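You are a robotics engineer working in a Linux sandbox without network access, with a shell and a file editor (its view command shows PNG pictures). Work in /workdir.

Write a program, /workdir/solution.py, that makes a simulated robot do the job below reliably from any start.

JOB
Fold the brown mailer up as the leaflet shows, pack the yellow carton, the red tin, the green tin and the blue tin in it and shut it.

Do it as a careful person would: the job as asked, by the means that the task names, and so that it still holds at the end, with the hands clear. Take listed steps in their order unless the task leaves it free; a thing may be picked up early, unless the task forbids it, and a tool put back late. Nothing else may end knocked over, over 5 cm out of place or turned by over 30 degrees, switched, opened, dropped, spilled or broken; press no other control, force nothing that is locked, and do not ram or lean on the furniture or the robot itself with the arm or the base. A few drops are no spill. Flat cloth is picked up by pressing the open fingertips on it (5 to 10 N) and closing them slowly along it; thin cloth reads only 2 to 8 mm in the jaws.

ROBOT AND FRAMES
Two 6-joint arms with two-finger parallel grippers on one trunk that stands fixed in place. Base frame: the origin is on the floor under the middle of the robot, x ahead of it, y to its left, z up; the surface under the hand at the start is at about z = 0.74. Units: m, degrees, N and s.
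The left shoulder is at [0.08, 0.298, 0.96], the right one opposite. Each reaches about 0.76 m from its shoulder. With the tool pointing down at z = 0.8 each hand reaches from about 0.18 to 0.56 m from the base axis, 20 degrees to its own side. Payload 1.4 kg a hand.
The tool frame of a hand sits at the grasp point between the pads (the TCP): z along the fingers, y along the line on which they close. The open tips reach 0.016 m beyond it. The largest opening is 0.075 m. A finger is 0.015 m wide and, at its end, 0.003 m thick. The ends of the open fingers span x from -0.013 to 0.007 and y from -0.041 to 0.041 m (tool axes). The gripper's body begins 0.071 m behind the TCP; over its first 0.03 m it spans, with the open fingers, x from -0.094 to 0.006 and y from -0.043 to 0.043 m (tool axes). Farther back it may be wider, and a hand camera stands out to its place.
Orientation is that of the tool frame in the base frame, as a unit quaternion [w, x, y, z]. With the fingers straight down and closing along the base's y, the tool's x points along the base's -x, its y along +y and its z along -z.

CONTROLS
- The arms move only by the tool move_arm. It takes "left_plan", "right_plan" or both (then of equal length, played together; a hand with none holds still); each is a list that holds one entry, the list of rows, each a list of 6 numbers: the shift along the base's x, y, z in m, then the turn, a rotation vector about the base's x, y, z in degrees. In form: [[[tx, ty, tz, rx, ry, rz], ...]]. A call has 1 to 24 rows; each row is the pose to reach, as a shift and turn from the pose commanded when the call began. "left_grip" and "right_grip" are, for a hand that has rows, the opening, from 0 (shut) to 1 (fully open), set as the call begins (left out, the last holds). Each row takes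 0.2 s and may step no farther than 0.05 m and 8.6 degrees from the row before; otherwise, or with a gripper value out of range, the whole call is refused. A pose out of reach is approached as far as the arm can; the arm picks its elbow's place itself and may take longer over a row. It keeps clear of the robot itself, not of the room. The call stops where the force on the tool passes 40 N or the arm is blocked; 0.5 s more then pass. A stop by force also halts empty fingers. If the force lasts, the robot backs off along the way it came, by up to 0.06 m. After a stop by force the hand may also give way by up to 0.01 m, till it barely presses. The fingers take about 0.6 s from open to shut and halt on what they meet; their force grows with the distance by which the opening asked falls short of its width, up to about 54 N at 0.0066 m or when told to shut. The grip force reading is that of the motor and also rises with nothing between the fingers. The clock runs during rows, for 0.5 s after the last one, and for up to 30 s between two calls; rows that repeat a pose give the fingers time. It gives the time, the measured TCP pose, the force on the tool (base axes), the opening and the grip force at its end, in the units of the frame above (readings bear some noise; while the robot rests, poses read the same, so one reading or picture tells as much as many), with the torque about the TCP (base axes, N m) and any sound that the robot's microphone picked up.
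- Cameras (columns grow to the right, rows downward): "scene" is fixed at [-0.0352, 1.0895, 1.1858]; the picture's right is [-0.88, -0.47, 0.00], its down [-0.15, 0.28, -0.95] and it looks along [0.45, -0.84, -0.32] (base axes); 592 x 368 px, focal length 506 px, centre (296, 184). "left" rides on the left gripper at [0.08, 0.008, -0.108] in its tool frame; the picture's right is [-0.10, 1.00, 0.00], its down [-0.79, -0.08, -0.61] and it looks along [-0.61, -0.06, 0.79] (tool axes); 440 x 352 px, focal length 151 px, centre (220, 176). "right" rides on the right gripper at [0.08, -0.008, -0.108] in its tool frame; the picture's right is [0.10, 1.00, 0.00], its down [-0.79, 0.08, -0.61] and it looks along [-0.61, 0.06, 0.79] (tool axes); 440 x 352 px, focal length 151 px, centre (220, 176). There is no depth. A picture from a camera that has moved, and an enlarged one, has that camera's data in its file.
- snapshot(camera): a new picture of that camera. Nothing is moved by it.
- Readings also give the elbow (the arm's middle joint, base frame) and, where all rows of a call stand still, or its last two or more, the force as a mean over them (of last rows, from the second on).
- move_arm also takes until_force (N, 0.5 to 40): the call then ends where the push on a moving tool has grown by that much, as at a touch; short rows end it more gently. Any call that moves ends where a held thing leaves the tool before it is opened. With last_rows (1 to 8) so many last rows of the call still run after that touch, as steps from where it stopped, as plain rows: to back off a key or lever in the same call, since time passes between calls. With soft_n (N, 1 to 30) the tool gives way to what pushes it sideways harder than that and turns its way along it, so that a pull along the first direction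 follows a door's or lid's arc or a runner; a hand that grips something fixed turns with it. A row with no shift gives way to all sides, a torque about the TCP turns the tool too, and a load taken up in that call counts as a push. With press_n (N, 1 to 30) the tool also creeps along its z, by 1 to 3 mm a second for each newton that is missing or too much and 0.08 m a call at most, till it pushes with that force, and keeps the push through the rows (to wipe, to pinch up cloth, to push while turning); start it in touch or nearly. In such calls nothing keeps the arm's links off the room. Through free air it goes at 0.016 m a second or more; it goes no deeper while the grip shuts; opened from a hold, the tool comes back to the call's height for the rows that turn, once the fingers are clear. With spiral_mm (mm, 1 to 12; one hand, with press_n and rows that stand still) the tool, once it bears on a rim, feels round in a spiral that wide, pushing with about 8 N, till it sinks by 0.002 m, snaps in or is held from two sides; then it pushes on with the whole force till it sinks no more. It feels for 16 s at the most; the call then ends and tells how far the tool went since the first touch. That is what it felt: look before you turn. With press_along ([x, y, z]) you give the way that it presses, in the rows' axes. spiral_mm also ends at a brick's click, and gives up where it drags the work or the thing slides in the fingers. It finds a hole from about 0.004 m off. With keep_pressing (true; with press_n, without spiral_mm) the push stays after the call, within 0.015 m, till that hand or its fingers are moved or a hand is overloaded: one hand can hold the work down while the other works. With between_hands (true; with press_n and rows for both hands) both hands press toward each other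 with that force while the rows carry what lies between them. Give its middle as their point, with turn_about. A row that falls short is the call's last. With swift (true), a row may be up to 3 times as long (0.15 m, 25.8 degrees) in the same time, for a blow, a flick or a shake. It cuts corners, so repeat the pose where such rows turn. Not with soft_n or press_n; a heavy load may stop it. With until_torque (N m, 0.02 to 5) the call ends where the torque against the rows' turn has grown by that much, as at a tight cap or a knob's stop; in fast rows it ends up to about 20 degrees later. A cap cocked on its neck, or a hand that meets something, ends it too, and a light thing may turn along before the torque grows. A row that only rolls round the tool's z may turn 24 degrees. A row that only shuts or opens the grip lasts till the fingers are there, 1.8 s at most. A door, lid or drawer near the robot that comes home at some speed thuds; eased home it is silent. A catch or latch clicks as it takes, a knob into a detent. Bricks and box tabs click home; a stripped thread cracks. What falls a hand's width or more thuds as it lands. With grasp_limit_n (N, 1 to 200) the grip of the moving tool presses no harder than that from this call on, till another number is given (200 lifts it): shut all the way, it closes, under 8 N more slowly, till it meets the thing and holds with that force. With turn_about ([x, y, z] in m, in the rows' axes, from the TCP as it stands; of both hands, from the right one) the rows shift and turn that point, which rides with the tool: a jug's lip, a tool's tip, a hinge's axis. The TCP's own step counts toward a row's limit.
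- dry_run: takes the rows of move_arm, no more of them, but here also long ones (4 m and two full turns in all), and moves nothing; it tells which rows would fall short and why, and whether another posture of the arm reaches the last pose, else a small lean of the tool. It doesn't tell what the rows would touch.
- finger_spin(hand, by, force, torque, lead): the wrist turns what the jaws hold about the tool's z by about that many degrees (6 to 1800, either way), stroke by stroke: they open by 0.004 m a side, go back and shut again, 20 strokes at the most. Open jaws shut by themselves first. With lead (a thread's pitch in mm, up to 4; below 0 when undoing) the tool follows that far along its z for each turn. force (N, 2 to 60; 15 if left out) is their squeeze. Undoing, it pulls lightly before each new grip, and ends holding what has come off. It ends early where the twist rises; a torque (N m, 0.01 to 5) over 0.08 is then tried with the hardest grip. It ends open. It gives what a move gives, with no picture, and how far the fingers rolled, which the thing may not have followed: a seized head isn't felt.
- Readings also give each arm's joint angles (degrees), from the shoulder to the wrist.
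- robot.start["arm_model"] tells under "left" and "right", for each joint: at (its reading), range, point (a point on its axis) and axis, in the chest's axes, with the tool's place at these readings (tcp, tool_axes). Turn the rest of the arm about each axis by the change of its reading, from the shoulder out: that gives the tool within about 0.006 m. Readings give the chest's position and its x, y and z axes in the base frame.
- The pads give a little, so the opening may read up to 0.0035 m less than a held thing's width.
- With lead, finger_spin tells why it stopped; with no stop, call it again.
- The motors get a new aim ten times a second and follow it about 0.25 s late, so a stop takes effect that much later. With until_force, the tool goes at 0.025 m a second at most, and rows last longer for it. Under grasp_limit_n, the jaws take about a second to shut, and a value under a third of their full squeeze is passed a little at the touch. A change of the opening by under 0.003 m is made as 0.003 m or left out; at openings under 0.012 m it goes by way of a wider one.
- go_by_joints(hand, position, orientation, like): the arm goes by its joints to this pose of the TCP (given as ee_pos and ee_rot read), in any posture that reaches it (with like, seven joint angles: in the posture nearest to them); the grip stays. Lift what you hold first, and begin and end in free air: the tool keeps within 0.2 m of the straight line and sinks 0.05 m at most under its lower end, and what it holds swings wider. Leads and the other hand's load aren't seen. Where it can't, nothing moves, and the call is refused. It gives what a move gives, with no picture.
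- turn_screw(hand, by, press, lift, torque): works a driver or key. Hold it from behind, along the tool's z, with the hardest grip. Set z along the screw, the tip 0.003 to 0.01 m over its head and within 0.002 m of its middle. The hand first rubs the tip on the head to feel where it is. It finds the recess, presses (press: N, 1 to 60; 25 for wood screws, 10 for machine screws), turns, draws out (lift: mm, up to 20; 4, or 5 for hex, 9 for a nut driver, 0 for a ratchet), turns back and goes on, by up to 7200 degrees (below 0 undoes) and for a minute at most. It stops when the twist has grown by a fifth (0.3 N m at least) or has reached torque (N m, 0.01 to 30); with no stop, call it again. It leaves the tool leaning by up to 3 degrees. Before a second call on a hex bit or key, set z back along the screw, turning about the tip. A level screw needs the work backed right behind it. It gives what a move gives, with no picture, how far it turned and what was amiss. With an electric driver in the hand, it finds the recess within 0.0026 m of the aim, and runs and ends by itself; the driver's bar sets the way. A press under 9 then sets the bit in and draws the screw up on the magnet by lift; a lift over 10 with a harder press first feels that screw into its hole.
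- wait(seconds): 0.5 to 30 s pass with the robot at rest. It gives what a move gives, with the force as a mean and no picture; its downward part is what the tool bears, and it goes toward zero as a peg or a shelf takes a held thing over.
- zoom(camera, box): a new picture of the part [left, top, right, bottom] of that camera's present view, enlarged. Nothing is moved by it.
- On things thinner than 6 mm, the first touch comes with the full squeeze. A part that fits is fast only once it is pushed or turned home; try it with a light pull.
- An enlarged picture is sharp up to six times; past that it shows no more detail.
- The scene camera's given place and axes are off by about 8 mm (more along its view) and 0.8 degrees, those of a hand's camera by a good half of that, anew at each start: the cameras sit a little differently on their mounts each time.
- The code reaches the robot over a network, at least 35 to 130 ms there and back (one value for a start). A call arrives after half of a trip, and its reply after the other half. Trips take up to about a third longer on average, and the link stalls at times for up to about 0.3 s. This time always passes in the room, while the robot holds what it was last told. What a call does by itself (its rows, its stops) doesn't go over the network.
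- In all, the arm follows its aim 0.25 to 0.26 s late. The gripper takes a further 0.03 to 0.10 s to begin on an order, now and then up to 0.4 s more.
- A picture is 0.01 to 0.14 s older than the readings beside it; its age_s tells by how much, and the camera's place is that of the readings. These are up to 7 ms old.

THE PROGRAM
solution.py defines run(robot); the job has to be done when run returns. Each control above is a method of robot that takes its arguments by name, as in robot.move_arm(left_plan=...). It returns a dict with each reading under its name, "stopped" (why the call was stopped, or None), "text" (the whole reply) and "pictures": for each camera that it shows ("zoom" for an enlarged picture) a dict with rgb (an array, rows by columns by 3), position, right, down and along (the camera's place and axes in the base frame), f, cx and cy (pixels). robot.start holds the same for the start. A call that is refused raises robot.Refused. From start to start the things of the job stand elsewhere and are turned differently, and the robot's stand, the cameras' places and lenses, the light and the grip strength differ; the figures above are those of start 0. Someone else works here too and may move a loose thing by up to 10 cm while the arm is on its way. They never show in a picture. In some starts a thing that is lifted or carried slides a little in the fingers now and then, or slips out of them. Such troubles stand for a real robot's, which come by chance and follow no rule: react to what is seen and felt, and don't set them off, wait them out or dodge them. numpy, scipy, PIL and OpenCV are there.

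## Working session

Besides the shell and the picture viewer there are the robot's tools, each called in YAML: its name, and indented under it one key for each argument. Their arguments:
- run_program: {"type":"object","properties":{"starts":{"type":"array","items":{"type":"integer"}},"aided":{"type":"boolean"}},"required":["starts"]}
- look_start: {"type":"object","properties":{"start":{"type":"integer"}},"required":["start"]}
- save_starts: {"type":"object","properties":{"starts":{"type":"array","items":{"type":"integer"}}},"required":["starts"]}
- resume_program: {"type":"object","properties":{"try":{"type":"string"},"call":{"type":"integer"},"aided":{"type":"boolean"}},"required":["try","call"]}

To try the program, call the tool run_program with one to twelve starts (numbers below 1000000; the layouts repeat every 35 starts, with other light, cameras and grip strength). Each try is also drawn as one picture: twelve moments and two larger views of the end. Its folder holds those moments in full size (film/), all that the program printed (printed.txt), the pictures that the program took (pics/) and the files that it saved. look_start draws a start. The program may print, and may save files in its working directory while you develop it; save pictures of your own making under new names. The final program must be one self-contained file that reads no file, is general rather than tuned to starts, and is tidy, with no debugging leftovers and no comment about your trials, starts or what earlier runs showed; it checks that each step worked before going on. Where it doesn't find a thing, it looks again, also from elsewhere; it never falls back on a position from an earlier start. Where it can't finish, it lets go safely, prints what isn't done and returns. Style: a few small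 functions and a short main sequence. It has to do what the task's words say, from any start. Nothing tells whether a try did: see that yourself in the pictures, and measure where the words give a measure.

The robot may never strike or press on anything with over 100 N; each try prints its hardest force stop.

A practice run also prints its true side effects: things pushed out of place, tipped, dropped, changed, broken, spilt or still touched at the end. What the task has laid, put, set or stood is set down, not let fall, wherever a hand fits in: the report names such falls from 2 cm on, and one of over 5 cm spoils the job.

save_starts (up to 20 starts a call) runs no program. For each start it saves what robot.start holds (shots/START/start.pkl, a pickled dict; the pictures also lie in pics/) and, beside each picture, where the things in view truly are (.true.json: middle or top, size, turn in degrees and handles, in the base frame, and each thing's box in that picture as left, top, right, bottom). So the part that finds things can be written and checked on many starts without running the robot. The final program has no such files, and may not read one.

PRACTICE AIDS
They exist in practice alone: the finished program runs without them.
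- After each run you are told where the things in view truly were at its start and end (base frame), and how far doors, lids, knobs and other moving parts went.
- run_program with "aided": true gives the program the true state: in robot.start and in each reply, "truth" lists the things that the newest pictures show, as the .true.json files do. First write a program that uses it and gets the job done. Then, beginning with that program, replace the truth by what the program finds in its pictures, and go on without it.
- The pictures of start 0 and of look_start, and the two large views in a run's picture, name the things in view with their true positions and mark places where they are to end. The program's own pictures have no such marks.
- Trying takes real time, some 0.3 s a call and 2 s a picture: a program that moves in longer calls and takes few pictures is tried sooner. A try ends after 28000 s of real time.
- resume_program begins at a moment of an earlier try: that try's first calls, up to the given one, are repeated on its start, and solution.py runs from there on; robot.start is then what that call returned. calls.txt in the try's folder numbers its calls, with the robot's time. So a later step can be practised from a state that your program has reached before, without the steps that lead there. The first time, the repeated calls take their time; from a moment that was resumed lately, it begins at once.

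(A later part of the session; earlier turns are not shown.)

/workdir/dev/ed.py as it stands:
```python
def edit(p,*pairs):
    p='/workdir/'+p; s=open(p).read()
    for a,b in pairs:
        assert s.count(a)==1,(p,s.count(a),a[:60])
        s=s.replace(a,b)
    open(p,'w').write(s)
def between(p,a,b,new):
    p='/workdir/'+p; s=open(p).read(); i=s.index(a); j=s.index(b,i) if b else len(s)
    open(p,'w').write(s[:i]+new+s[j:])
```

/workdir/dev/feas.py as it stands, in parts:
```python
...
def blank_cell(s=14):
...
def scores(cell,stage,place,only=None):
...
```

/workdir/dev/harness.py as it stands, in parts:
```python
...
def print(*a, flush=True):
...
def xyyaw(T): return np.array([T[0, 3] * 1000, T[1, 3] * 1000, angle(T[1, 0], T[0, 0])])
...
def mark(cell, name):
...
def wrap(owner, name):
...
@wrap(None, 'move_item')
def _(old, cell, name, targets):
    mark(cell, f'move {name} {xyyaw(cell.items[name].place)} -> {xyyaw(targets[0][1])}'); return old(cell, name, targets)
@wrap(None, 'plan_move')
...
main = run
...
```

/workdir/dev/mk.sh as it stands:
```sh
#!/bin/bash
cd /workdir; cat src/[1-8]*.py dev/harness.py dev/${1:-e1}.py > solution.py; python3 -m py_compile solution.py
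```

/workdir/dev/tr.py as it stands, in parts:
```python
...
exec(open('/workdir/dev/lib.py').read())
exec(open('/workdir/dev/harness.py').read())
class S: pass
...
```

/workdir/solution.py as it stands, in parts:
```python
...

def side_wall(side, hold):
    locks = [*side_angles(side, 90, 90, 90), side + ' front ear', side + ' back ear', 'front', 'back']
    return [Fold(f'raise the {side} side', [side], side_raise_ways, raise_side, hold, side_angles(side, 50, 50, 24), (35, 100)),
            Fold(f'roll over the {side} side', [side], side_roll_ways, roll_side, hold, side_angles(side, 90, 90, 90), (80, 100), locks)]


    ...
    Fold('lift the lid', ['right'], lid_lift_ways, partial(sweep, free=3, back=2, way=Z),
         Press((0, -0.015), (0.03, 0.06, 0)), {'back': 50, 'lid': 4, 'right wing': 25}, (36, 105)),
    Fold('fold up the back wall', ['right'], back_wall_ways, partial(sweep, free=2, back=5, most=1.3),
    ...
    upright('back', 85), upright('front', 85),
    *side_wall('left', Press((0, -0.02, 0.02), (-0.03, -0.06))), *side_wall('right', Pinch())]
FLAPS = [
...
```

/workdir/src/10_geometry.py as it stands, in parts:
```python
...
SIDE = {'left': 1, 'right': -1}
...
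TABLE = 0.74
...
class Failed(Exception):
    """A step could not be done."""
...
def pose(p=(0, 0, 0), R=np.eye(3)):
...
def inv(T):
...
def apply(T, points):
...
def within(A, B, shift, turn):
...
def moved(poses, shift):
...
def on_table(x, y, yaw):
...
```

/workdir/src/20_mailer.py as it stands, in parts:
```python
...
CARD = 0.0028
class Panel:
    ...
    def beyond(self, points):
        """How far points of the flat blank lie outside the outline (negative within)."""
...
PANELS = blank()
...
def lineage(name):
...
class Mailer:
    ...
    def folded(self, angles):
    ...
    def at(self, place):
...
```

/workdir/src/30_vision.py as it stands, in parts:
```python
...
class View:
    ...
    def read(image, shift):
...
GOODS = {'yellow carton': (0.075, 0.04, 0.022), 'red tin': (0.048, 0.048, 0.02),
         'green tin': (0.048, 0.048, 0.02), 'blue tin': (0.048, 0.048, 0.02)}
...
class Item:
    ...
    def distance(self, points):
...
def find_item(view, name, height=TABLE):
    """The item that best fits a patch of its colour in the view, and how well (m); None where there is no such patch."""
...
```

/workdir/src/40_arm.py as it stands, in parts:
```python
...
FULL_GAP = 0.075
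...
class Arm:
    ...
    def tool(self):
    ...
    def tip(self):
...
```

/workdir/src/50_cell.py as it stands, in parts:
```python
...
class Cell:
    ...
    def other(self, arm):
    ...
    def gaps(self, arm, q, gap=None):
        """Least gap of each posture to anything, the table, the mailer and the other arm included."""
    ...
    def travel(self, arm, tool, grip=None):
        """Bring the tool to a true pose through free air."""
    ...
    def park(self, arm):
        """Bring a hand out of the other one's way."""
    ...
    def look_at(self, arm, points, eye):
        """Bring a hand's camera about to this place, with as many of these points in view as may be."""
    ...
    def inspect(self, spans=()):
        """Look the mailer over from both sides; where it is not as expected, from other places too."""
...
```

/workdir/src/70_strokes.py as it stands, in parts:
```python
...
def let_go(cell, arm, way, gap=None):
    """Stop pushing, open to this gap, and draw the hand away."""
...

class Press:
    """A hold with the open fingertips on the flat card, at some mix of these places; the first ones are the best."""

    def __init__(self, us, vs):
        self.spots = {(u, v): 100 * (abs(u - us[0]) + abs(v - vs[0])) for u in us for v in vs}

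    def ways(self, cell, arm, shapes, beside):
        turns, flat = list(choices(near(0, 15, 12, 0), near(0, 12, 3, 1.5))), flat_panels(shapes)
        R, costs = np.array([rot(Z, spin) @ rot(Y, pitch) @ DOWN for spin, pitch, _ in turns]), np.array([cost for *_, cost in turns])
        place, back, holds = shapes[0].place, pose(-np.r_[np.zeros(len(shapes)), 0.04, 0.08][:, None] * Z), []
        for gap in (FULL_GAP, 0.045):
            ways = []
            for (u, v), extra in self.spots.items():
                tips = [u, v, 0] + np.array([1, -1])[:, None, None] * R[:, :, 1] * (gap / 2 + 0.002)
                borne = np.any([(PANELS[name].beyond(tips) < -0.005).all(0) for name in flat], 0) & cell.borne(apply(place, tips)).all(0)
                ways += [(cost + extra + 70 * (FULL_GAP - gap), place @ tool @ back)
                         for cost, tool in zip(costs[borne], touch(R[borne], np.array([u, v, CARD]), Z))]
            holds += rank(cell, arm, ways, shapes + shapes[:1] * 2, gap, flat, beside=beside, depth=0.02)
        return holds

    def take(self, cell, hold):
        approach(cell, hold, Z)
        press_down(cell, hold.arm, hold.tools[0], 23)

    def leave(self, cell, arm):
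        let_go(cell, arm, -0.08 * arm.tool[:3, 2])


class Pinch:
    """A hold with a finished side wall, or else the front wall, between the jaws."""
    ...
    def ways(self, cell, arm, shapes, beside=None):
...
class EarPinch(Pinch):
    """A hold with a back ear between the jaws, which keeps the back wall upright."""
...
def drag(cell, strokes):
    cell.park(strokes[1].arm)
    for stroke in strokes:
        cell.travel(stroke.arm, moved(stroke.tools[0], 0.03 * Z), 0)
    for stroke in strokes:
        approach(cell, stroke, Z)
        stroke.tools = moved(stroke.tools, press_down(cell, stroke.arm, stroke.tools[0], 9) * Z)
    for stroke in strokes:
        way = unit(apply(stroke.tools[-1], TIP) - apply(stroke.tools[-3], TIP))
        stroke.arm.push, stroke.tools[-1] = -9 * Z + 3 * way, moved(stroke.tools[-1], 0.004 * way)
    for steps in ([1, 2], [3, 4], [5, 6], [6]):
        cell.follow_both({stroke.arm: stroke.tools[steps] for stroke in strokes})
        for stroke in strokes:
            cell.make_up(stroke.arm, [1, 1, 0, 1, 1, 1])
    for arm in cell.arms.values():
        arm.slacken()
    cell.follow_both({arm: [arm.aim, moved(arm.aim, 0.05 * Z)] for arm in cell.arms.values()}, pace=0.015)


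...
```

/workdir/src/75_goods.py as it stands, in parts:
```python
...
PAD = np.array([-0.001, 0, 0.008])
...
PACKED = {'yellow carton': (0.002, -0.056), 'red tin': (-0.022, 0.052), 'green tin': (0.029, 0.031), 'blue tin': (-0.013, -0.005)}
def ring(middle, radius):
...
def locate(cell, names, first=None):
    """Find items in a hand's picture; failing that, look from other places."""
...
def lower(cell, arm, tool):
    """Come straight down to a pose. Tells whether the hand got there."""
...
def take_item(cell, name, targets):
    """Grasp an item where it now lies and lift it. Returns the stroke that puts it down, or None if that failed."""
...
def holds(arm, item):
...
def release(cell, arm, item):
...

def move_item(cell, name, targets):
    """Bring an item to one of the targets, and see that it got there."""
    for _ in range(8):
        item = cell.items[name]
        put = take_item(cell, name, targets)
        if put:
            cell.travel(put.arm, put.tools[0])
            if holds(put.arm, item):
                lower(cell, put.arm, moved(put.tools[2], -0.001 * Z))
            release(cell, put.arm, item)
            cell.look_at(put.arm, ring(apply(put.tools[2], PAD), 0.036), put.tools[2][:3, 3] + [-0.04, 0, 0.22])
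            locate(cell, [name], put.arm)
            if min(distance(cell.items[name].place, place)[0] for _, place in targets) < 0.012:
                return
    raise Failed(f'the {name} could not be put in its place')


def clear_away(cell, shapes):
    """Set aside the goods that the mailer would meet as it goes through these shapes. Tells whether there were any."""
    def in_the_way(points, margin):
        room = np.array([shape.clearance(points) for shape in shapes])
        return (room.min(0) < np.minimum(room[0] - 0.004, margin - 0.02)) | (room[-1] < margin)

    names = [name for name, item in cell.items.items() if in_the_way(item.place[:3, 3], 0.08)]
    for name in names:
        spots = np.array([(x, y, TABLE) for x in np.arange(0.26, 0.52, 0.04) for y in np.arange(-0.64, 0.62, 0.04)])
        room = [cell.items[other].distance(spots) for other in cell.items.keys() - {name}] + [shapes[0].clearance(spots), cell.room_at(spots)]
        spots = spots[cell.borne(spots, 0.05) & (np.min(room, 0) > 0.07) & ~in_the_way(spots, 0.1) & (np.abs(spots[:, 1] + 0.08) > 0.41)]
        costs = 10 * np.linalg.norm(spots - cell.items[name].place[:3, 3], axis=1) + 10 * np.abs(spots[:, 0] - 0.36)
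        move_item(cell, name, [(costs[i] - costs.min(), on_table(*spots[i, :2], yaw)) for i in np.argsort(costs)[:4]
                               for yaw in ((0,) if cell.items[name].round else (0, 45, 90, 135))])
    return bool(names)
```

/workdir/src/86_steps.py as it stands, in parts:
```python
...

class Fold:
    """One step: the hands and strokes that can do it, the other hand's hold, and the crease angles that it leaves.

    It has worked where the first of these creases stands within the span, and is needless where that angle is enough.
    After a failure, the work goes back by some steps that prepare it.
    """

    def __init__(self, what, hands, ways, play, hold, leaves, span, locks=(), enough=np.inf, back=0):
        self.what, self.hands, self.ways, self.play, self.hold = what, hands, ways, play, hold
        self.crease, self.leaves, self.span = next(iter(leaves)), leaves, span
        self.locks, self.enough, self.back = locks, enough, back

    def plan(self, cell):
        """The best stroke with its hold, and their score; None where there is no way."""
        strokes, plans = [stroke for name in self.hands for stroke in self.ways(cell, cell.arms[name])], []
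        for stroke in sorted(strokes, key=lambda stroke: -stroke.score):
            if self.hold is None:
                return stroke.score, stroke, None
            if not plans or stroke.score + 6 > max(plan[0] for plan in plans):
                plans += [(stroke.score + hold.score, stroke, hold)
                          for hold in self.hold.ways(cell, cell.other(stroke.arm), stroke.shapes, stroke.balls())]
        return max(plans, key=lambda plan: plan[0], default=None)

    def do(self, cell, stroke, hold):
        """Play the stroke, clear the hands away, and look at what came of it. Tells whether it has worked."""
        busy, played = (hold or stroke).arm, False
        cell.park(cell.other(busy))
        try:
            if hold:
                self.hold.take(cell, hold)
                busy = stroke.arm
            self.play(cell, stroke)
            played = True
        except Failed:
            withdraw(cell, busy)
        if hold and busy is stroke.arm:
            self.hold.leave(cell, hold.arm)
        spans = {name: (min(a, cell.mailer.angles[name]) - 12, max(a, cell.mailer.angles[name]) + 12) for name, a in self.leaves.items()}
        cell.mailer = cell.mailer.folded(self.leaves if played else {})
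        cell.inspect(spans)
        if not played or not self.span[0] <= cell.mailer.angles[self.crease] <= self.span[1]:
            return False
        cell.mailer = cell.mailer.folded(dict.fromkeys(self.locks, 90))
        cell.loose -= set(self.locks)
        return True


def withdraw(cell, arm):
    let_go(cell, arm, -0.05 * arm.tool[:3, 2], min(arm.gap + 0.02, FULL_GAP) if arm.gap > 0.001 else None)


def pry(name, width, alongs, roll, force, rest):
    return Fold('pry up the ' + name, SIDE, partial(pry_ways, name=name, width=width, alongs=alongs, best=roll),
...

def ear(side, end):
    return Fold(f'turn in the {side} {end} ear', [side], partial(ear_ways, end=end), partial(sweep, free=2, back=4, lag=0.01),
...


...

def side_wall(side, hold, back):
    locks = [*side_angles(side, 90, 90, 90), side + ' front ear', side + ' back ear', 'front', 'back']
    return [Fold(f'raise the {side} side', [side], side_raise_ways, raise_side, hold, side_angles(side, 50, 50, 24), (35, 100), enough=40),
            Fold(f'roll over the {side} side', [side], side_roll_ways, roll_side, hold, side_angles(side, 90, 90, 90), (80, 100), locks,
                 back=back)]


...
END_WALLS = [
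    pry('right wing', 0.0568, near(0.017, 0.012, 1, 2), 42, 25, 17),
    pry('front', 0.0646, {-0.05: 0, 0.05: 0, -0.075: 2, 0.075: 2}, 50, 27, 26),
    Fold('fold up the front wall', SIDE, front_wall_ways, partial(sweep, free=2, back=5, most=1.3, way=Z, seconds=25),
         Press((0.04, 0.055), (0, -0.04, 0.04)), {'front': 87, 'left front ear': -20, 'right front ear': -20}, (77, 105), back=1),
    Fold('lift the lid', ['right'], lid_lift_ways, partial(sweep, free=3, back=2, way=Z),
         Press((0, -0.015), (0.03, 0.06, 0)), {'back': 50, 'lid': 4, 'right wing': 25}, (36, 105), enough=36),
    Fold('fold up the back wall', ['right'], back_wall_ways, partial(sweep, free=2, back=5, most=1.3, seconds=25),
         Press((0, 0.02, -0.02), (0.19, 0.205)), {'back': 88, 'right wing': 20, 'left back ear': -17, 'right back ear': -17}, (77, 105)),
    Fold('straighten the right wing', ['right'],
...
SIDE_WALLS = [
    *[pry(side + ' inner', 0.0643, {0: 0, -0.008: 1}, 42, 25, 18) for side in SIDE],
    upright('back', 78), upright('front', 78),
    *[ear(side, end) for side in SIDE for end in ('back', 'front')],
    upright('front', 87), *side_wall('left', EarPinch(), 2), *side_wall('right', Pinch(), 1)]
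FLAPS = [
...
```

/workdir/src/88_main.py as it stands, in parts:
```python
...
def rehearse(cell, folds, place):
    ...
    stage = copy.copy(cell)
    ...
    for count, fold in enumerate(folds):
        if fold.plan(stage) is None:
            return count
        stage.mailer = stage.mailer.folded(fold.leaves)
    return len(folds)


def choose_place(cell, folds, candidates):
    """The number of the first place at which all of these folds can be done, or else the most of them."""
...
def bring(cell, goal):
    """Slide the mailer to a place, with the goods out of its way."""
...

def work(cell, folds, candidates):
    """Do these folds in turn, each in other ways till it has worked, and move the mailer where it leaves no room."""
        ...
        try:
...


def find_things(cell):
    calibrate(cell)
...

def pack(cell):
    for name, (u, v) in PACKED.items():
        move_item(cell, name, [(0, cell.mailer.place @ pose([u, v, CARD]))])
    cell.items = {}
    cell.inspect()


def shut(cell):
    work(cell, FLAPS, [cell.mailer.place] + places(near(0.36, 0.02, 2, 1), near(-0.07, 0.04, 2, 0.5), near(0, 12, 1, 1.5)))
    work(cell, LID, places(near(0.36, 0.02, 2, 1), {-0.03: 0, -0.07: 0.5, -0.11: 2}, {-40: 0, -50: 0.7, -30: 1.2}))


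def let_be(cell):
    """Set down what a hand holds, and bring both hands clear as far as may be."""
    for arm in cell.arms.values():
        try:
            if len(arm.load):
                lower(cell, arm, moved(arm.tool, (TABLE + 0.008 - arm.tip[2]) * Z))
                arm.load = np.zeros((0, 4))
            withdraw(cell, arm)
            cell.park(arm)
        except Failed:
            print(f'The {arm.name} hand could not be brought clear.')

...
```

```bash
cd /workdir && cat > /tmp/e.py <<'EOF'
exec(open('dev/ed.py').read())
between('src/86_steps.py', 'class Fold:', '    def plan(', '''class Fold:
    """One step: the hands and strokes that can do it, the other hand's hold, and the crease angles that it leaves.

    It has worked where the first of these creases stands within the span, and is needless where that angle is also enough.
    """

    def __init__(self, what, hands, ways, play, hold, leaves, span, locks=(), enough=-180):
        self.what, self.hands, self.ways, self.play, self.hold = what, hands, ways, play, hold
        self.leaves, self.span, self.locks, self.enough = leaves, span, locks, enough

    def angle(self, mailer):
        return mailer.angles[next(iter(self.leaves))]

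    def needless(self, mailer):
        return max(self.span[0], self.enough) <= self.angle(mailer) <= self.span[1]

''')
edit('src/86_steps.py', ("self.span[0] <= cell.mailer.angles[self.crease] <= self.span[1]", "self.span[0] <= self.angle(cell.mailer) <= self.span[1]"))
between('src/86_steps.py', 'def withdraw(', 'def ear(', '''class Pry(Fold):
    """A step that only has to get a panel's edge off the table, by whichever crease."""

    def __init__(self, name, width, alongs, roll, force, rest):
        super().__init__('pry up the ' + name, SIDE, partial(pry_ways, name=name, width=width, alongs=alongs, best=roll),
                         partial(pry_up, force=force), None, {name: rest}, (10, 360))

    def angle(self, mailer):
        return sum(mailer.angles[name] for name in lineage(*self.leaves))


''')
edit('src/86_steps.py',
 ("def side_wall(side, hold, back):", "def side_wall(side, hold):"),
 (", (35, 100), enough=40),", ", (35, 100)),"),
 ("(80, 100), locks,\n                 back=back)]", "(80, 100), locks)]"),
 ("    pry('right wing'", "    Pry('right wing'"), ("    pry('front'", "    Pry('front'"), ("*[pry(side", "*[Pry(side"),
 (", (77, 105), back=1),", ", (77, 105)),"), (", (36, 105), enough=36),", ", (36, 105)),"),
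 ("EarPinch(), 2)", "EarPinch())"), ("Pinch(), 1)]", "Pinch())]"))
edit('src/70_strokes.py', ('class Press:', '''def withdraw(cell, arm):
    let_go(cell, arm, -0.05 * arm.tool[:3, 2], min(arm.gap + 0.02, FULL_GAP) if arm.gap > 0.001 else None)


class Press:'''))
edit('src/75_goods.py', ('def move_item(', '''def back_off(cell):
    """Set down what a hand holds, and take the hands back from whatever they are at."""
    for arm in cell.arms.values():
        if len(arm.load):
            lower(cell, arm, moved(arm.tool, (TABLE + 0.008 - arm.tip[2]) * Z))
            arm.load = np.zeros((0, 4))
        if cell.gaps(arm, arm.q[None])[0] < 0.02:
            withdraw(cell, arm)


def move_item('''))
between('src/75_goods.py', 'def move_item(', 'def clear_away(', '''def move_item(cell, name, targets, arrived):
    """Bring an item to one of the targets, till it is seen at a point that counts as arrived."""
    for _ in range(8):
        item = cell.items[name]
        try:
            put = take_item(cell, name, targets)
            if put is None:
                continue
            cell.travel(put.arm, put.tools[0])
            if holds(put.arm, item):
                lower(cell, put.arm, moved(put.tools[2], -0.001 * Z))
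            release(cell, put.arm, item)
            cell.look_at(put.arm, ring(apply(put.tools[2], PAD), 0.036), put.tools[2][:3, 3] + [-0.04, 0, 0.22])
            locate(cell, [name], put.arm)
        except Failed:
            back_off(cell)
            locate(cell, [name])
        if arrived(cell.items[name].place[:3, 3]):
            return
    raise Failed(f'the {name} could not be put in its place')


''')
edit('src/75_goods.py', ("else (0, 45, 90, 135))])\n", "else (0, 45, 90, 135))], lambda point: not in_the_way(point, 0.08))\n"))
open('src/75_goods.py','a').write('''

def inside(mailer, point):
    return PANELS['base'].beyond(apply(inv(mailer.place), point)) < -0.015


def spots_inside(cell, name):
    """Free places for an item in the box, as near as may be to the one that leaves room for the others."""
    steps = np.arange(-40, 41) * 0.003
    shifts = np.array(sorted(itertools.product(steps, steps, [CARD]), key=np.linalg.norm))
    spots = shifts + [*PACKED[name], 0]
    room = [other.distance(apply(cell.mailer.place, spots)) for other in cell.items.values() if other.name != name]
    spots = spots[(np.min(room, 0) > 0.028) & (np.abs(spots) < [0.031, 0.063, 1]).all(1)]
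    return [(0.3 * i, cell.mailer.place @ pose(spot)) for i, spot in enumerate(spots[:60:15])]


def not_packed(cell):
    """The goods that neither hand sees in the box."""
    missing, middle = list(GOODS), cell.mailer.place[:3, 3]
    for arm in sorted(cell.arms.values(), key=lambda arm: np.linalg.norm(arm.tip - middle)):
        if missing:
            cell.park(cell.other(arm))
            cell.look_at(arm, ring(middle, 0.06), middle + [-0.03, 0.03 * arm.side, 0.25])
            view = cell.view(arm)
            found = {name: find_item(view, name) for name in missing}
            missing = [name for name, (item, miss) in found.items() if miss > 0.025 or not inside(cell.mailer, item.place[:3, 3])]
    return missing
''')
edit('src/88_main.py', ('''        if fold.plan(stage) is None:
            return count
        stage.mailer = stage.mailer.folded(fold.leaves)
''', '''        if not fold.needless(stage.mailer):
            if fold.plan(stage) is None:
                return count
            stage.mailer = stage.mailer.folded(fold.leaves | dict.fromkeys(fold.locks, 90))
'''), ('''            for stroke in strokes:
                withdraw(cell, stroke.arm)
''', '''            back_off(cell)
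'''))
between('src/88_main.py', 'def work(', 'def find_things(', '''def attempt(cell, fold, place, plan):
    """Try a fold once, by this plan or else after bringing the mailer to this place. Tells whether it has worked."""
    try:
        if not plan:
            bring(cell, place)
            plan = fold.plan(cell)
        return bool(plan) and fold.do(cell, *plan[1:])
    except Failed:
        back_off(cell)
        cell.inspect()
        return False


def work(cell, folds, candidates):
    """Do these folds in turn, moving the mailer where it leaves no room; after a failure, go over them anew in other ways."""
    number, place, failures, untried = 0, None, [0] * len(folds), [list(candidates) for _ in folds]
    while number < len(folds):
        fold, cell.variety = folds[number], min(3 * failures[number], 9)
        if not fold.needless(cell.mailer):
            plan = place is not None and within(cell.mailer.place, place, 0.03, 10) and fold.plan(cell)
            if not plan:
                place = untried[number].pop(choose_place(cell, folds[number:], untried[number]))
            if not attempt(cell, fold, place, plan):
                failures[number] += 1
                if failures[number] > 7:
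                    raise Failed(f'the hands did not manage to {fold.what}')
                number = -1
        number += 1
    cell.variety = 0


''')
between('src/88_main.py', 'def pack(', 'def shut(', '''def pack(cell):
    missing = list(GOODS)
    for _ in range(3):
        for name in missing:
            move_item(cell, name, spots_inside(cell, name), partial(inside, cell.mailer))
        missing = not_packed(cell)
        if not missing:
            cell.items = {}
            return cell.inspect()
        locate(cell, missing)
    raise Failed(f'the {missing[0]} does not stay in the box')


''')
between('src/88_main.py', 'def let_be(', 'JOB = ', '''def let_be(cell):
    """Let go of everything, and bring the hands clear as far as may be."""
    try:
        back_off(cell)
        for arm in cell.arms.values():
            cell.park(arm)
    except Failed:
        print('The hands could not be brought clear.')


''')
edit('dev/harness.py', ("def _(old, cell, name, targets):\n    mark(cell, f'move {name} {xyyaw(cell.items[name].place)} -> {xyyaw(targets[0][1])}'); return old(cell, name, targets)",
 "def _(old, cell, name, targets, arrived):\n    mark(cell, f'move {name} {xyyaw(cell.items[name].place)} -> {xyyaw(targets[0][1]) if targets else None}'); return old(cell, name, targets, arrived)\n@wrap(None, 'back_off')\ndef _(old, cell):\n    print('   !!! back_off', cell.robot.n, repr(sys.exc_info()[1])); return old(cell)\n@wrap(None, 'not_packed')\ndef _(old, cell):\n    m = old(cell); print('   !!! not packed' if m else '   all packed', m); return m"))
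EOF
python3 /tmp/e.py; cat > /tmp/t.py <<'EOF'
exec(open('/workdir/dev/feas.py').read().split("if __name__")[0])
cell=blank_cell()
for p in ((0.39,-0.07,1),(0.39,-0.11,1),(0.39,-0.03,1),(0.39,-0.15,1),(0.375,-0.19,8),(0.405,-0.07,1),(0.39,-0.07,-7),(0.39,-0.07,8)):
    s,t=scores(cell,'side',on_table(*p)); print(p,s,t.sum())
print(t)
EOF
python3 /tmp/t.py
```

```text
(0.39, -0.07, 1) l  6      r  6      r  3/  7  r 12/  6  l  8/  6  l  9/  4  r  9/  8  r  9/  6  r 12/  8  l  3/  6  l -4/  6  r  4/  5  r -3/  4  18.03421378135681
(0.39, -0.11, 1) l  6      r  6      l  1/  7  r 12/  6  l  6/  7  l  9/  4  r  7/  8  r  9/  6  r 12/  7  l  3/  6  l -4/  6  r  4/  5  r -3/  4  14.460777521133423
(0.39, -0.03, 1) l  6      r  6      r  3/  7  r 12/  4  l  8/  6  l  9/  4  r  9/  8  r 10/  6  l 12/  7  l  3/  6  l -4/  6  r  4/  5  r -3/  4  15.828725099563599
(0.39, -0.15, 1) r  6      r  6      l -1/  7  r 12/  6  l  6/  6  l  9/  4  r  5/  9  r 10/  6  r 12/  6  l  3/  6  l -4/  6  r  0/  5  r -3/  4  13.256611585617065
(0.375, -0.19, 8) r  6      r  6      l  3/  2  r 12/  1  l 10/  7  l  7/  4  r  3/  8  r 10/  8  l 12/  5  l  2/  6  l -5/  6     --     r -3/  4  16.391923427581787
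(0.405, -0.07, 1) l  6      r  6      l -0/  7  r 12/  6  l  6/  7  l 10/  4  r  6/  8  r  9/  6  l 12/  6  l  3/  6  l -4/  6  r  4/  5  r -3/  4  14.411170959472656
(0.39, -0.07, -7) l  6      r  6      r  3/  7  l 12/  2  l  3/  6  l  9/  4  r  9/  8  r  7/  6  l 12/  8  l  3/  6  l -4/  6  r  4/  5  r -3/  4  15.98495602607727
(0.39, -0.07, 8) l  6      r  6      l  3/  7  r 12/  6  l  8/  6  l  9/  4  r  5/  8  r  9/  6  r 12/  8  l  3/  6  l -4/  6  r  3/  5  r -3/  4  16.722185850143433
[0.15 0.12 0.87 2.66 2.42 3.55 1.12 3.11 1.66 0.11 0.09 0.62 0.25]
```

```bash
cd /workdir && cat > dev/full.py <<'EOF'
def experiment(spy):
    if int(spy.start['pictures']['scene']['rgb'].sum()) % 3 == 0:
        print('VARIANT press'); SIDE_WALLS[9].hold = Press((0, -0.02, 0.02), (-0.03, -0.06))
    main(spy)
EOF
dev/mk.sh full
```

```text
(no output)
```

run_program:
  starts: [0,1,2,3,4,5,6,7,8,9,10,14]
  aided: true

```text
start 0: the program ran to its end; ended at 2221 s after 1267 calls; force stops 0; side effects: none; picture: runs/075_start0/film.png
truly, at the start (base frame, m): brown mailer middle [0.394, 0.09, 0.741], turned -101.0 degrees; yellow carton middle [0.201, -0.098, 0.751], turned 2.0 degrees; brown mailer inside top [0.398, 0.089, 0.743], turned -101.0 degrees; red tin middle [0.266, 0.393, 0.75], turned 20.0 degrees; green tin middle [0.445, 0.396, 0.75], turned -23.0 degrees; blue tin middle [0.204, -0.244, 0.75], turned 75.0 degrees; brown mailer right front ear middle [0.277, -0.018, 0.741], turned to -0.0 degrees (shut 90.0, open 0.0); brown mailer left wall top middle [0.427, 0.259, 0.741], turned to 0.0 degrees (shut 90.0, open 0.0); brown mailer left inner wall middle [0.434, 0.293, 0.741], turned to 0.0 degrees (shut 90.0, open 0.0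); brown mailer left outer wall middle [0.42, 0.224, 0.741], turned to 0.0 degrees (shut 90.0, open 0.0); brown mailer left front ear middle [0.325, 0.234, 0.741], turned to -0.0 degrees (shut 90.0, open 0.0); brown mailer right outer wall middle [0.369, -0.044, 0.741], turned to 0.0 degrees (shut 90.0, open 0.0); brown mailer right wall top middle [0.362, -0.079, 0.741], turned to 0.0 degrees (shut 90.0, open 0.0); brown mailer right inner wall middle [0.355, -0.113, 0.741], turned to 0.0 degrees (shut 90.0, open 0.0); brown mailer front wall middle [0.3, 0.108, 0.741], turned to 0.0 degrees (shut 90.0, open 0.0); brown mailer left back ear middle [0.512, 0.198, 0.741], turned to 0.0 degrees (shut 90.0, open 0.0)
truly, at the end (base frame, m): brown mailer middle [0.384, -0.092, 0.741], turned -89.0 degrees; yellow carton middle [0.461, -0.52, 0.751], turned -136.0 degrees; brown mailer inside top [0.388, -0.092, 0.743], turned -89.0 degrees; red tin middle [0.266, 0.393, 0.75], turned 20.0 degrees; green tin middle [0.445, 0.396, 0.75], turned -23.0 degrees; blue tin middle [0.341, -0.521, 0.75], turned 107.0 degrees; brown mailer right inner wall middle [0.389, -0.277, 0.787], turned to 53.6 degrees (shut 90.0, open 0.0); brown mailer right lid wing middle [0.444, -0.203, 0.871], turned to 31.5 degrees (shut 90.0, open 0.0); brown mailer right wall top middle [0.389, -0.262, 0.756], turned to 2.8 degrees (shut 90.0, open 0.0); brown mailer right front ear middle [0.351, -0.195, 0.773], turned to 85.0 degrees (shut 90.0, open 0.0); brown mailer right outer wall middle [0.388, -0.227, 0.748], turned to 12.1 degrees (shut 90.0, open 0.0); brown mailer right back ear middle [0.423, -0.193, 0.774], turned to 84.8 degrees (shut 90.0, open 0.0); brown mailer left lid wing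 middle [0.448, 0.026, 0.87], turned to 6.8 degrees (shut 90.0, open 0.0); brown mailer tuck flap middle [0.458, -0.09, 0.96], turned to -0.4 degrees (shut 90.0, open 0.0); brown mailer front wall middle [0.32, -0.093, 0.774], turned to 89.0 degrees (shut 90.0, open 0.0); brown mailer left wall top middle [0.382, 0.008, 0.807], turned to 81.1 degrees (shut 90.0, open 0.0)
truly, parts that move: brown mailer right front ear turns from 90 (shut) to 0 (open) degrees: -0 at the start, -14.5 to 143.1 on the way, 85 at the end; brown mailer left wall top turns from 90 (shut) to 0 (open) degrees: 0 at the start, -0.4 to 98.1 on the way, 81.1 at the end; brown mailer left inner wall turns from 90 (shut) to 0 (open) degrees: 0 at the start, 0 to 105.6 on the way, 98.2 at the end; brown mailer left outer wall turns from 90 (shut) to 0 (open) degrees: 0 at the start, -0.2 to 90.4 on the way, 89.6 at the end; brown mailer left front ear turns from 90 (shut) to 0 (open) degrees: -0 at the start, -29.6 to 142.4 on the way, 89.6 at the end; brown mailer right outer wall turns from 90 (shut) to 0 (open) degrees: 0 at the start, -0.2 to 30.2 on the way, 12.1 at the end; brown mailer right wall top turns from 90 (shut) to 0 (open) degrees: 0 at the start, -0.2 to 16 on the way, 2.8 at the end; brown mailer right inner wall turns from 90 (shut) to 0 (open) degrees: 0 at the start, -0.1 to 97.9 on the way, 53.6 at the end
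!!! NOT DONE raise the right side 1050
!!! NOT DONE raise the right side 1093
!!! NOT DONE raise the right side 1136
!!! NOT DONE raise the right side 1179
!!! NOT DONE raise the right side 1222
!!! NOT DONE raise the right side 1265
Stopped, as there is no room to raise the right side. Not done: folding the mailer, packin
!!! back_off 1265 Failed('there is no room to raise the right side')
end 1267 real 1812 cpu 144

start 1: the program ran to its end; ended at 2395 s after 1277 calls; force stops 3, the hardest at 48 N; side effects: none; picture: runs/075_start1/film.png
truly, at the start (base frame, m): brown mailer middle [0.426, 0.153, 0.741], turned -103.0 degrees; yellow carton middle [0.611, -0.138, 0.751], turned -60.0 degrees; brown mailer inside top [0.43, 0.152, 0.743], turned -103.0 degrees; red tin middle [0.585, 0.323, 0.75], turned -95.0 degrees; green tin middle [0.581, 0.423, 0.75], turned -136.0 degrees; blue tin middle [0.497, -0.311, 0.75], turned -94.0 degrees; brown mailer front wall middle [0.332, 0.176, 0.741], turned to 0.0 degrees (shut 90.0, open 0.0); brown mailer right front ear middle [0.303, 0.05, 0.741], turned to -0.0 degrees (shut 90.0, open 0.0); brown mailer left front ear middle [0.363, 0.3, 0.741], turned to -0.0 degrees (shut 90.0, open 0.0); brown mailer right outer wall middle [0.394, 0.021, 0.741], turned to 0.0 degrees (shut 90.0, open 0.0); brown mailer left outer wall middle [0.457, 0.286, 0.741], turned to 0.0 degrees (shut 90.0, open 0.0); brown mailer right wall top middle [0.386, -0.014, 0.741], turned to 0.0 degrees (shut 90.0, open 0.0); brown mailer left wall top middle [0.465, 0.32, 0.741], turned to 0.0 degrees (shut 90.0, open 0.0); brown mailer back wall middle [0.52, 0.131, 0.741], turned to -0.0 degrees (shut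 90.0, open 0.0); brown mailer right inner wall middle [0.378, -0.048, 0.741], turned to 0.0 degrees (shut 90.0, open 0.0); brown mailer left inner wall middle [0.474, 0.355, 0.741], turned to 0.0 degrees (shut 90.0, open 0.0)
truly, at the end (base frame, m): brown mailer middle [0.377, -0.181, 0.741], turned -71.0 degrees; yellow carton middle [0.423, -0.521, 0.751], turned -45.0 degrees; brown mailer inside top [0.381, -0.18, 0.743], turned -71.0 degrees; red tin middle [0.579, 0.33, 0.764], turned -70.0 degrees; green tin middle [0.581, 0.423, 0.75], turned -136.0 degrees; blue tin middle [0.337, -0.599, 0.75], turned -152.0 degrees; brown mailer right front ear middle [0.377, -0.299, 0.773], turned to 66.7 degrees (shut 90.0, open 0.0); brown mailer right lid wing middle [0.481, -0.269, 0.87], turned to 2.0 degrees (shut 90.0, open 0.0); brown mailer front wall middle [0.316, -0.202, 0.774], turned to 89.0 degrees (shut 90.0, open 0.0); brown mailer right inner wall middle [0.443, -0.376, 0.751], turned to 15.2 degrees (shut 90.0, open 0.0); brown mailer right wall top middle [0.432, -0.344, 0.742], turned to 0.7 degrees (shut 90.0, open 0.0); brown mailer right outer wall middle [0.421, -0.31, 0.742], turned to 0.5 degrees (shut 90.0, open 0.0); brown mailer tuck flap middle [0.449, -0.157, 0.96], turned to 0.1 degrees (shut 90.0, open 0.0); brown mailer right back ear middle [0.445, -0.266, 0.774], turned to 84.8 degrees (shut 90.0, open 0.0); brown mailer lid middle [0.444, -0.158, 0.869], turned to -0.3 degrees (shut 90.0, open 0.0); brown mailer back wall middle [0.439, -0.16, 0.774], turned to 87.2 degrees (shut 90.0, open 0.0)
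truly, parts that move: brown mailer front wall turns from 90 (shut) to 0 (open) degrees: 0 at the start, 0 to 153.1 on the way, 89 at the end; brown mailer right front ear turns from 90 (shut) to 0 (open) degrees: -0 at the start, -28.6 to 141.6 on the way, 66.7 at the end; brown mailer left front ear turns from 90 (shut) to 0 (open) degrees: -0 at the start, -52.5 to 138.3 on the way, 89.8 at the end; brown mailer right outer wall turns from 90 (shut) to 0 (open) degrees: 0 at the start, -0.2 to 1.1 on the way, 0.5 at the end; brown mailer left outer wall turns from 90 (shut) to 0 (open) degrees: 0 at the start, -0.2 to 91.2 on the way, 71.7 at the end; brown mailer right wall top turns from 90 (shut) to 0 (open) degrees: 0 at the start, -1.6 to 6.5 on the way, 0.7 at the end; brown mailer left wall top turns from 90 (shut) to 0 (open) degrees: 0 at the start, -4.4 to 10.1 on the way, 5.3 at the end; brown mailer back wall turns from 90 (shut) to 0 (open) degrees: -0 at the start, -0.2 to 149.2 on the way, 87.2 at the end
!!! back_off 1022 Failed('the mailer is not where it was')
!!! withdraw left Failed('the mailer is not where it was')
!!! withdraw right Failed('the mailer is not where it was')
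STOP 1265 stopped in row 2 (left hand): the force on the tool passed its limit at 46 N (th
!!! withdraw left Failed('a hand bumped into something')
!!! NOT DONE roll over the left side 1275
Stopped, as there is no room to turn in the left back ear. Not done: folding the mailer, p
!!! back_off 1275 Failed('there is no room to turn in the left back ear')
end 1277 real 2162 cpu 325

start 2: the program ran to its end; ended at 1779 s after 1017 calls; force stops 2, the hardest at 40 N; side effects: none; picture: runs/075_start2/film.png
truly, at the start (base frame, m): brown mailer middle [0.309, -0.028, 0.741], turned -98.0 degrees; yellow carton middle [0.377, -0.406, 0.751], turned -22.0 degrees; brown mailer inside top [0.313, -0.029, 0.743], turned -98.0 degrees; red tin middle [0.398, 0.273, 0.75], turned -35.0 degrees; green tin middle [0.448, 0.178, 0.75], turned -97.0 degrees; blue tin middle [0.259, -0.339, 0.75], turned -143.0 degrees; brown mailer left outer wall middle [0.328, 0.106, 0.741], turned to 0.0 degrees (shut 90.0, open 0.0); brown mailer left wall top middle [0.334, 0.142, 0.741], turned to 0.0 degrees (shut 90.0, open 0.0); brown mailer left inner wall middle [0.339, 0.177, 0.741], turned to 0.0 degrees (shut 90.0, open 0.0); brown mailer left front ear middle [0.233, 0.113, 0.741], turned to -0.0 degrees (shut 90.0, open 0.0); brown mailer left back ear middle [0.422, 0.086, 0.741], turned to 0.0 degrees (shut 90.0, open 0.0); brown mailer right wall top middle [0.284, -0.198, 0.741], turned to 0.0 degrees (shut 90.0, open 0.0); brown mailer right inner wall middle [0.279, -0.233, 0.741], turned to 0.0 degrees (shut 90.0, open 0.0); brown mailer right outer wall middle [0.289, -0.163, 0.741], turned to 0.0 degrees (shut 90.0, open 0.0); brown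 mailer right back ear middle [0.385, -0.169, 0.741], turned to 0.0 degrees (shut 90.0, open 0.0); brown mailer front wall middle [0.214, -0.014, 0.741], turned to 0.0 degrees (shut 90.0, open 0.0)
truly, at the end (base frame, m): brown mailer middle [0.401, -0.081, 0.741], turned -90.0 degrees; yellow carton middle [0.368, -0.526, 0.751], turned -1.0 degrees; brown mailer inside top [0.405, -0.081, 0.743], turned -90.0 degrees; red tin middle [0.398, 0.273, 0.75], turned -35.0 degrees; green tin middle [0.397, 0.386, 0.75], turned -93.0 degrees; blue tin middle [0.25, -0.523, 0.75], turned 154.0 degrees; brown mailer right inner wall middle [0.4, -0.287, 0.751], turned to 18.4 degrees (shut 90.0, open 0.0); brown mailer right lid wing middle [0.459, -0.191, 0.871], turned to 46.7 degrees (shut 90.0, open 0.0); brown mailer right wall top middle [0.4, -0.253, 0.742], turned to -1.1 degrees (shut 90.0, open 0.0); brown mailer right front ear middle [0.364, -0.182, 0.774], turned to 89.1 degrees (shut 90.0, open 0.0); brown mailer right outer wall middle [0.4, -0.217, 0.742], turned to 0.1 degrees (shut 90.0, open 0.0); brown mailer left wall top middle [0.403, 0.062, 0.796], turned to 52.8 degrees (shut 90.0, open 0.0); brown mailer right back ear middle [0.439, -0.183, 0.775], turned to 86.9 degrees (shut 90.0, open 0.0); brown mailer left inner wall middle [0.402, 0.03, 0.806], turned to 62.3 degrees (shut 90.0, open 0.0); brown mailer left lid wing middle [0.478, 0.034, 0.87], turned to 1.0 degrees (shut 90.0, open 0.0); brown mailer left outer wall middle [0.402, 0.042, 0.767], turned to 51.3 degrees (shut 90.0, open 0.0)
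truly, parts that move: brown mailer left outer wall turns from 90 (shut) to 0 (open) degrees: 0 at the start, -0.2 to 90.4 on the way, 51.3 at the end; brown mailer left wall top turns from 90 (shut) to 0 (open) degrees: 0 at the start, -3 to 98.2 on the way, 52.8 at the end; brown mailer left inner wall turns from 90 (shut) to 0 (open) degrees: 0 at the start, -0.1 to 109.8 on the way, 62.3 at the end; brown mailer left front ear turns from 90 (shut) to 0 (open) degrees: -0 at the start, -53.7 to 143.1 on the way, 85 at the end; brown mailer left back ear turns from 90 (shut) to 0 (open) degrees: 0 at the start, -30.4 to 142.1 on the way, 84.4 at the end; brown mailer right wall top turns from 90 (shut) to 0 (open) degrees: 0 at the start, -5.5 to 7.5 on the way, -1.1 at the end; brown mailer right inner wall turns from 90 (shut) to 0 (open) degrees: 0 at the start, -0.1 to 45.1 on the way, 18.4 at the end; brown mailer right outer wall turns from 90 (shut) to 0 (open) degrees: 0 at the start, -0.2 to 0.7 on the way, 0.1 at the end
STOP 314 stopped in row 1 (right hand): the force on the tool passed its limit at 40 N (th
!!! withdraw right Failed('a hand bumped into something')
!!! NOT DONE pry up the front 321
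!!! withdraw left Failed('the card does not give way')
!!! NOT DONE raise the left side 835
!!! NOT DONE raise the right side 1015
Stopped, as there is no room to raise the right side. Not done: folding the mailer, packin
!!! back_off 1015 Failed('there is no room to raise the right side')
end 1017 real 1466 cpu 138

start 3: the program ran to its end; ended at 2711 s after 1464 calls; force stops 1, the hardest at 66 N; side effects: none; picture: runs/075_start3/film.png
truly, at the start (base frame, m): brown mailer middle [0.409, 0.044, 0.741], turned -102.0 degrees; yellow carton middle [0.407, -0.295, 0.751], turned -52.0 degrees; brown mailer inside top [0.413, 0.043, 0.743], turned -102.0 degrees; red tin middle [0.297, 0.311, 0.75], turned -78.0 degrees; green tin middle [0.39, 0.312, 0.75], turned 101.0 degrees; blue tin middle [0.498, -0.206, 0.75], turned -96.0 degrees; brown mailer left front ear middle [0.342, 0.189, 0.741], turned to -0.0 degrees (shut 90.0, open 0.0); brown mailer left outer wall middle [0.437, 0.177, 0.741], turned to 0.0 degrees (shut 90.0, open 0.0); brown mailer left wall top middle [0.444, 0.212, 0.741], turned to 0.0 degrees (shut 90.0, open 0.0); brown mailer left inner wall middle [0.452, 0.247, 0.741], turned to 0.0 degrees (shut 90.0, open 0.0); brown mailer front wall middle [0.315, 0.064, 0.741], turned to 0.0 degrees (shut 90.0, open 0.0); brown mailer right wall top middle [0.373, -0.124, 0.741], turned to 0.0 degrees (shut 90.0, open 0.0); brown mailer right front ear middle [0.289, -0.062, 0.741], turned to -0.0 degrees (shut 90.0, open 0.0); brown mailer right inner wall middle [0.366, -0.159, 0.741], turned to 0.0 degrees (shut 90.0, open 0.0); brown mailer right outer wall middle [0.381, -0.089, 0.741], turned to 0.0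 degrees (shut 90.0, open 0.0); brown mailer left back ear middle [0.529, 0.15, 0.741], turned to 0.0 degrees (shut 90.0, open 0.0)
truly, at the end (base frame, m): brown mailer middle [0.378, -0.108, 0.741], turned -87.0 degrees; yellow carton middle [0.377, -0.515, 0.751], turned -134.0 degrees; brown mailer inside top [0.382, -0.108, 0.743], turned -87.0 degrees; red tin middle [0.297, 0.311, 0.75], turned -78.0 degrees; green tin middle [0.39, 0.312, 0.75], turned 101.0 degrees; blue tin middle [0.377, -0.634, 0.75], turned 160.0 degrees; brown mailer right inner wall middle [0.39, -0.313, 0.753], turned to 18.1 degrees (shut 90.0, open 0.0); brown mailer right lid wing middle [0.453, -0.22, 0.87], turned to -2.2 degrees (shut 90.0, open 0.0); brown mailer right front ear middle [0.346, -0.213, 0.775], turned to 84.1 degrees (shut 90.0, open 0.0); brown mailer right wall top middle [0.388, -0.279, 0.742], turned to 0.4 degrees (shut 90.0, open 0.0); brown mailer right outer wall middle [0.386, -0.244, 0.742], turned to 0.6 degrees (shut 90.0, open 0.0); brown mailer right back ear middle [0.42, -0.208, 0.774], turned to 85.9 degrees (shut 90.0, open 0.0); brown mailer left inner wall middle [0.366, 0.097, 0.755], turned to 12.9 degrees (shut 90.0, open 0.0); brown mailer tuck flap middle [0.447, -0.104, 0.96], turned to 0.1 degrees (shut 90.0, open 0.0); brown mailer front wall middle [0.311, -0.112, 0.774], turned to 85.0 degrees (shut 90.0, open 0.0); brown mailer lid middle [0.445, -0.104, 0.869], turned to 0.6 degrees (shut 90.0, open 0.0)
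truly, parts that move: brown mailer left front ear turns from 90 (shut) to 0 (open) degrees: -0 at the start, -34.3 to 142.6 on the way, 68.2 at the end; brown mailer left outer wall turns from 90 (shut) to 0 (open) degrees: 0 at the start, -1.1 to 18 on the way, 2.7 at the end; brown mailer left wall top turns from 90 (shut) to 0 (open) degrees: 0 at the start, -3.2 to 18.1 on the way, 2.8 at the end; brown mailer left inner wall turns from 90 (shut) to 0 (open) degrees: 0 at the start, -0.1 to 76.6 on the way, 12.9 at the end; brown mailer front wall turns from 90 (shut) to 0 (open) degrees: 0 at the start, 0 to 148.4 on the way, 85 at the end; brown mailer right wall top turns from 90 (shut) to 0 (open) degrees: 0 at the start, -0.2 to 7.5 on the way, 0.4 at the end; brown mailer right front ear turns from 90 (shut) to 0 (open) degrees: -0 at the start, -17.4 to 141.6 on the way, 84.1 at the end; brown mailer right inner wall turns from 90 (shut) to 0 (open) degrees: 0 at the start, -0.1 to 44.2 on the way, 18.1 at the end
!!! back_off 1256 Failed('the mailer is not where it was')
!!! back_off 1300 Failed('the mailer is not where it was')
!!! withdraw left Failed('the mailer is not where it was')
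!!! back_off 1314 Failed('the mailer is not where it was')
!!! NOT DONE raise the left side 1390
!!! NOT DONE raise the left side 1462
Stopped, as the hands did not manage to raise the left side. Not done: folding the mailer,
!!! back_off 1462 Failed('the hands did not manage to raise the left side')
end 1464 real 2417 cpu 297

start 4: the program ran to its end; ended at 2166 s after 1202 calls; force stops 4, the hardest at 50 N; side effects: none; picture: runs/075_start4/film.png
truly, at the start (base frame, m): brown mailer middle [0.424, -0.016, 0.741], turned -122.0 degrees; yellow carton middle [0.609, -0.336, 0.751], turned 12.0 degrees; brown mailer inside top [0.428, -0.018, 0.743], turned -122.0 degrees; red tin middle [0.519, 0.417, 0.75], turned 119.0 degrees; green tin middle [0.523, 0.294, 0.75], turned 30.0 degrees; blue tin middle [0.473, -0.329, 0.75], turned 128.0 degrees; brown mailer front wall middle [0.343, 0.036, 0.741], turned to 0.0 degrees (shut 90.0, open 0.0); brown mailer left front ear middle [0.413, 0.144, 0.741], turned to -0.0 degrees (shut 90.0, open 0.0); brown mailer right front ear middle [0.275, -0.074, 0.741], turned to -0.0 degrees (shut 90.0, open 0.0); brown mailer left outer wall middle [0.497, 0.099, 0.741], turned to 0.0 degrees (shut 90.0, open 0.0); brown mailer left wall top middle [0.516, 0.129, 0.741], turned to 0.0 degrees (shut 90.0, open 0.0); brown mailer right outer wall middle [0.351, -0.131, 0.741], turned to 0.0 degrees (shut 90.0, open 0.0); brown mailer left inner wall middle [0.535, 0.159, 0.741], turned to 0.0 degrees (shut 90.0, open 0.0); brown mailer back wall middle [0.506, -0.068, 0.741], turned to -0.0 degrees (shut 90.0, open 0.0); brown mailer right wall top middle [0.332, -0.161, 0.741], turned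 to 0.0 degrees (shut 90.0, open 0.0); brown mailer left back ear middle [0.574, 0.042, 0.741], turned to 0.0 degrees (shut 90.0, open 0.0)
truly, at the end (base frame, m): brown mailer middle [0.379, -0.025, 0.741], turned -86.0 degrees; yellow carton middle [0.411, -0.515, 0.751], turned 0.0 degrees; brown mailer inside top [0.383, -0.024, 0.743], turned -86.0 degrees; red tin middle [0.519, 0.417, 0.75], turned 119.0 degrees; green tin middle [0.523, 0.294, 0.75], turned 30.0 degrees; blue tin middle [0.333, -0.596, 0.75], turned 129.0 degrees; brown mailer left inner wall middle [0.368, 0.146, 0.82], turned to 2.1 degrees (shut 90.0, open 0.0); brown mailer left wall top middle [0.369, 0.125, 0.791], turned to 5.3 degrees (shut 90.0, open 0.0); brown mailer right inner wall middle [0.393, -0.23, 0.751], turned to 16.0 degrees (shut 90.0, open 0.0); brown mailer left lid wing middle [0.439, 0.085, 0.872], turned to 55.4 degrees (shut 90.0, open 0.0); brown mailer left outer wall middle [0.371, 0.101, 0.765], turned to 46.5 degrees (shut 90.0, open 0.0); brown mailer left front ear middle [0.337, 0.074, 0.773], turned to 86.3 degrees (shut 90.0, open 0.0); brown mailer right front ear middle [0.35, -0.132, 0.773], turned to 79.7 degrees (shut 90.0, open 0.0); brown mailer left back ear middle [0.413, 0.08, 0.777], turned to 85.0 degrees (shut 90.0, open 0.0); brown mailer right lid wing middle [0.474, -0.135, 0.868], turned to -1.0 degrees (shut 90.0, open 0.0); brown mailer right outer wall middle [0.388, -0.16, 0.742], turned to 0.0 degrees (shut 90.0, open 0.0)
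truly, parts that move: brown mailer front wall turns from 90 (shut) to 0 (open) degrees: 0 at the start, 0 to 151.1 on the way, 89.6 at the end; brown mailer left front ear turns from 90 (shut) to 0 (open) degrees: -0 at the start, -45.2 to 141.5 on the way, 86.3 at the end; brown mailer right front ear turns from 90 (shut) to 0 (open) degrees: -0 at the start, -24 to 138.7 on the way, 79.7 at the end; brown mailer left outer wall turns from 90 (shut) to 0 (open) degrees: 0 at the start, -0.3 to 91.2 on the way, 46.5 at the end; brown mailer left wall top turns from 90 (shut) to 0 (open) degrees: 0 at the start, -4.6 to 13.6 on the way, 5.3 at the end; brown mailer right outer wall turns from 90 (shut) to 0 (open) degrees: 0 at the start, -0.2 to 0.8 on the way, 0 at the end; brown mailer left inner wall turns from 90 (shut) to 0 (open) degrees: 0 at the start, -12 to 44.7 on the way, 2.1 at the end; brown mailer back wall turns from 90 (shut) to 0 (open) degrees: -0 at the start, -0.3 to 148.7 on the way, 79.8 at the end
STOP 962 stopped in row 2 (left hand): the force on the tool passed its limit at 43 N (the
!!! withdraw left Failed('a hand bumped into something')
!!! NOT DONE roll over the left side 973
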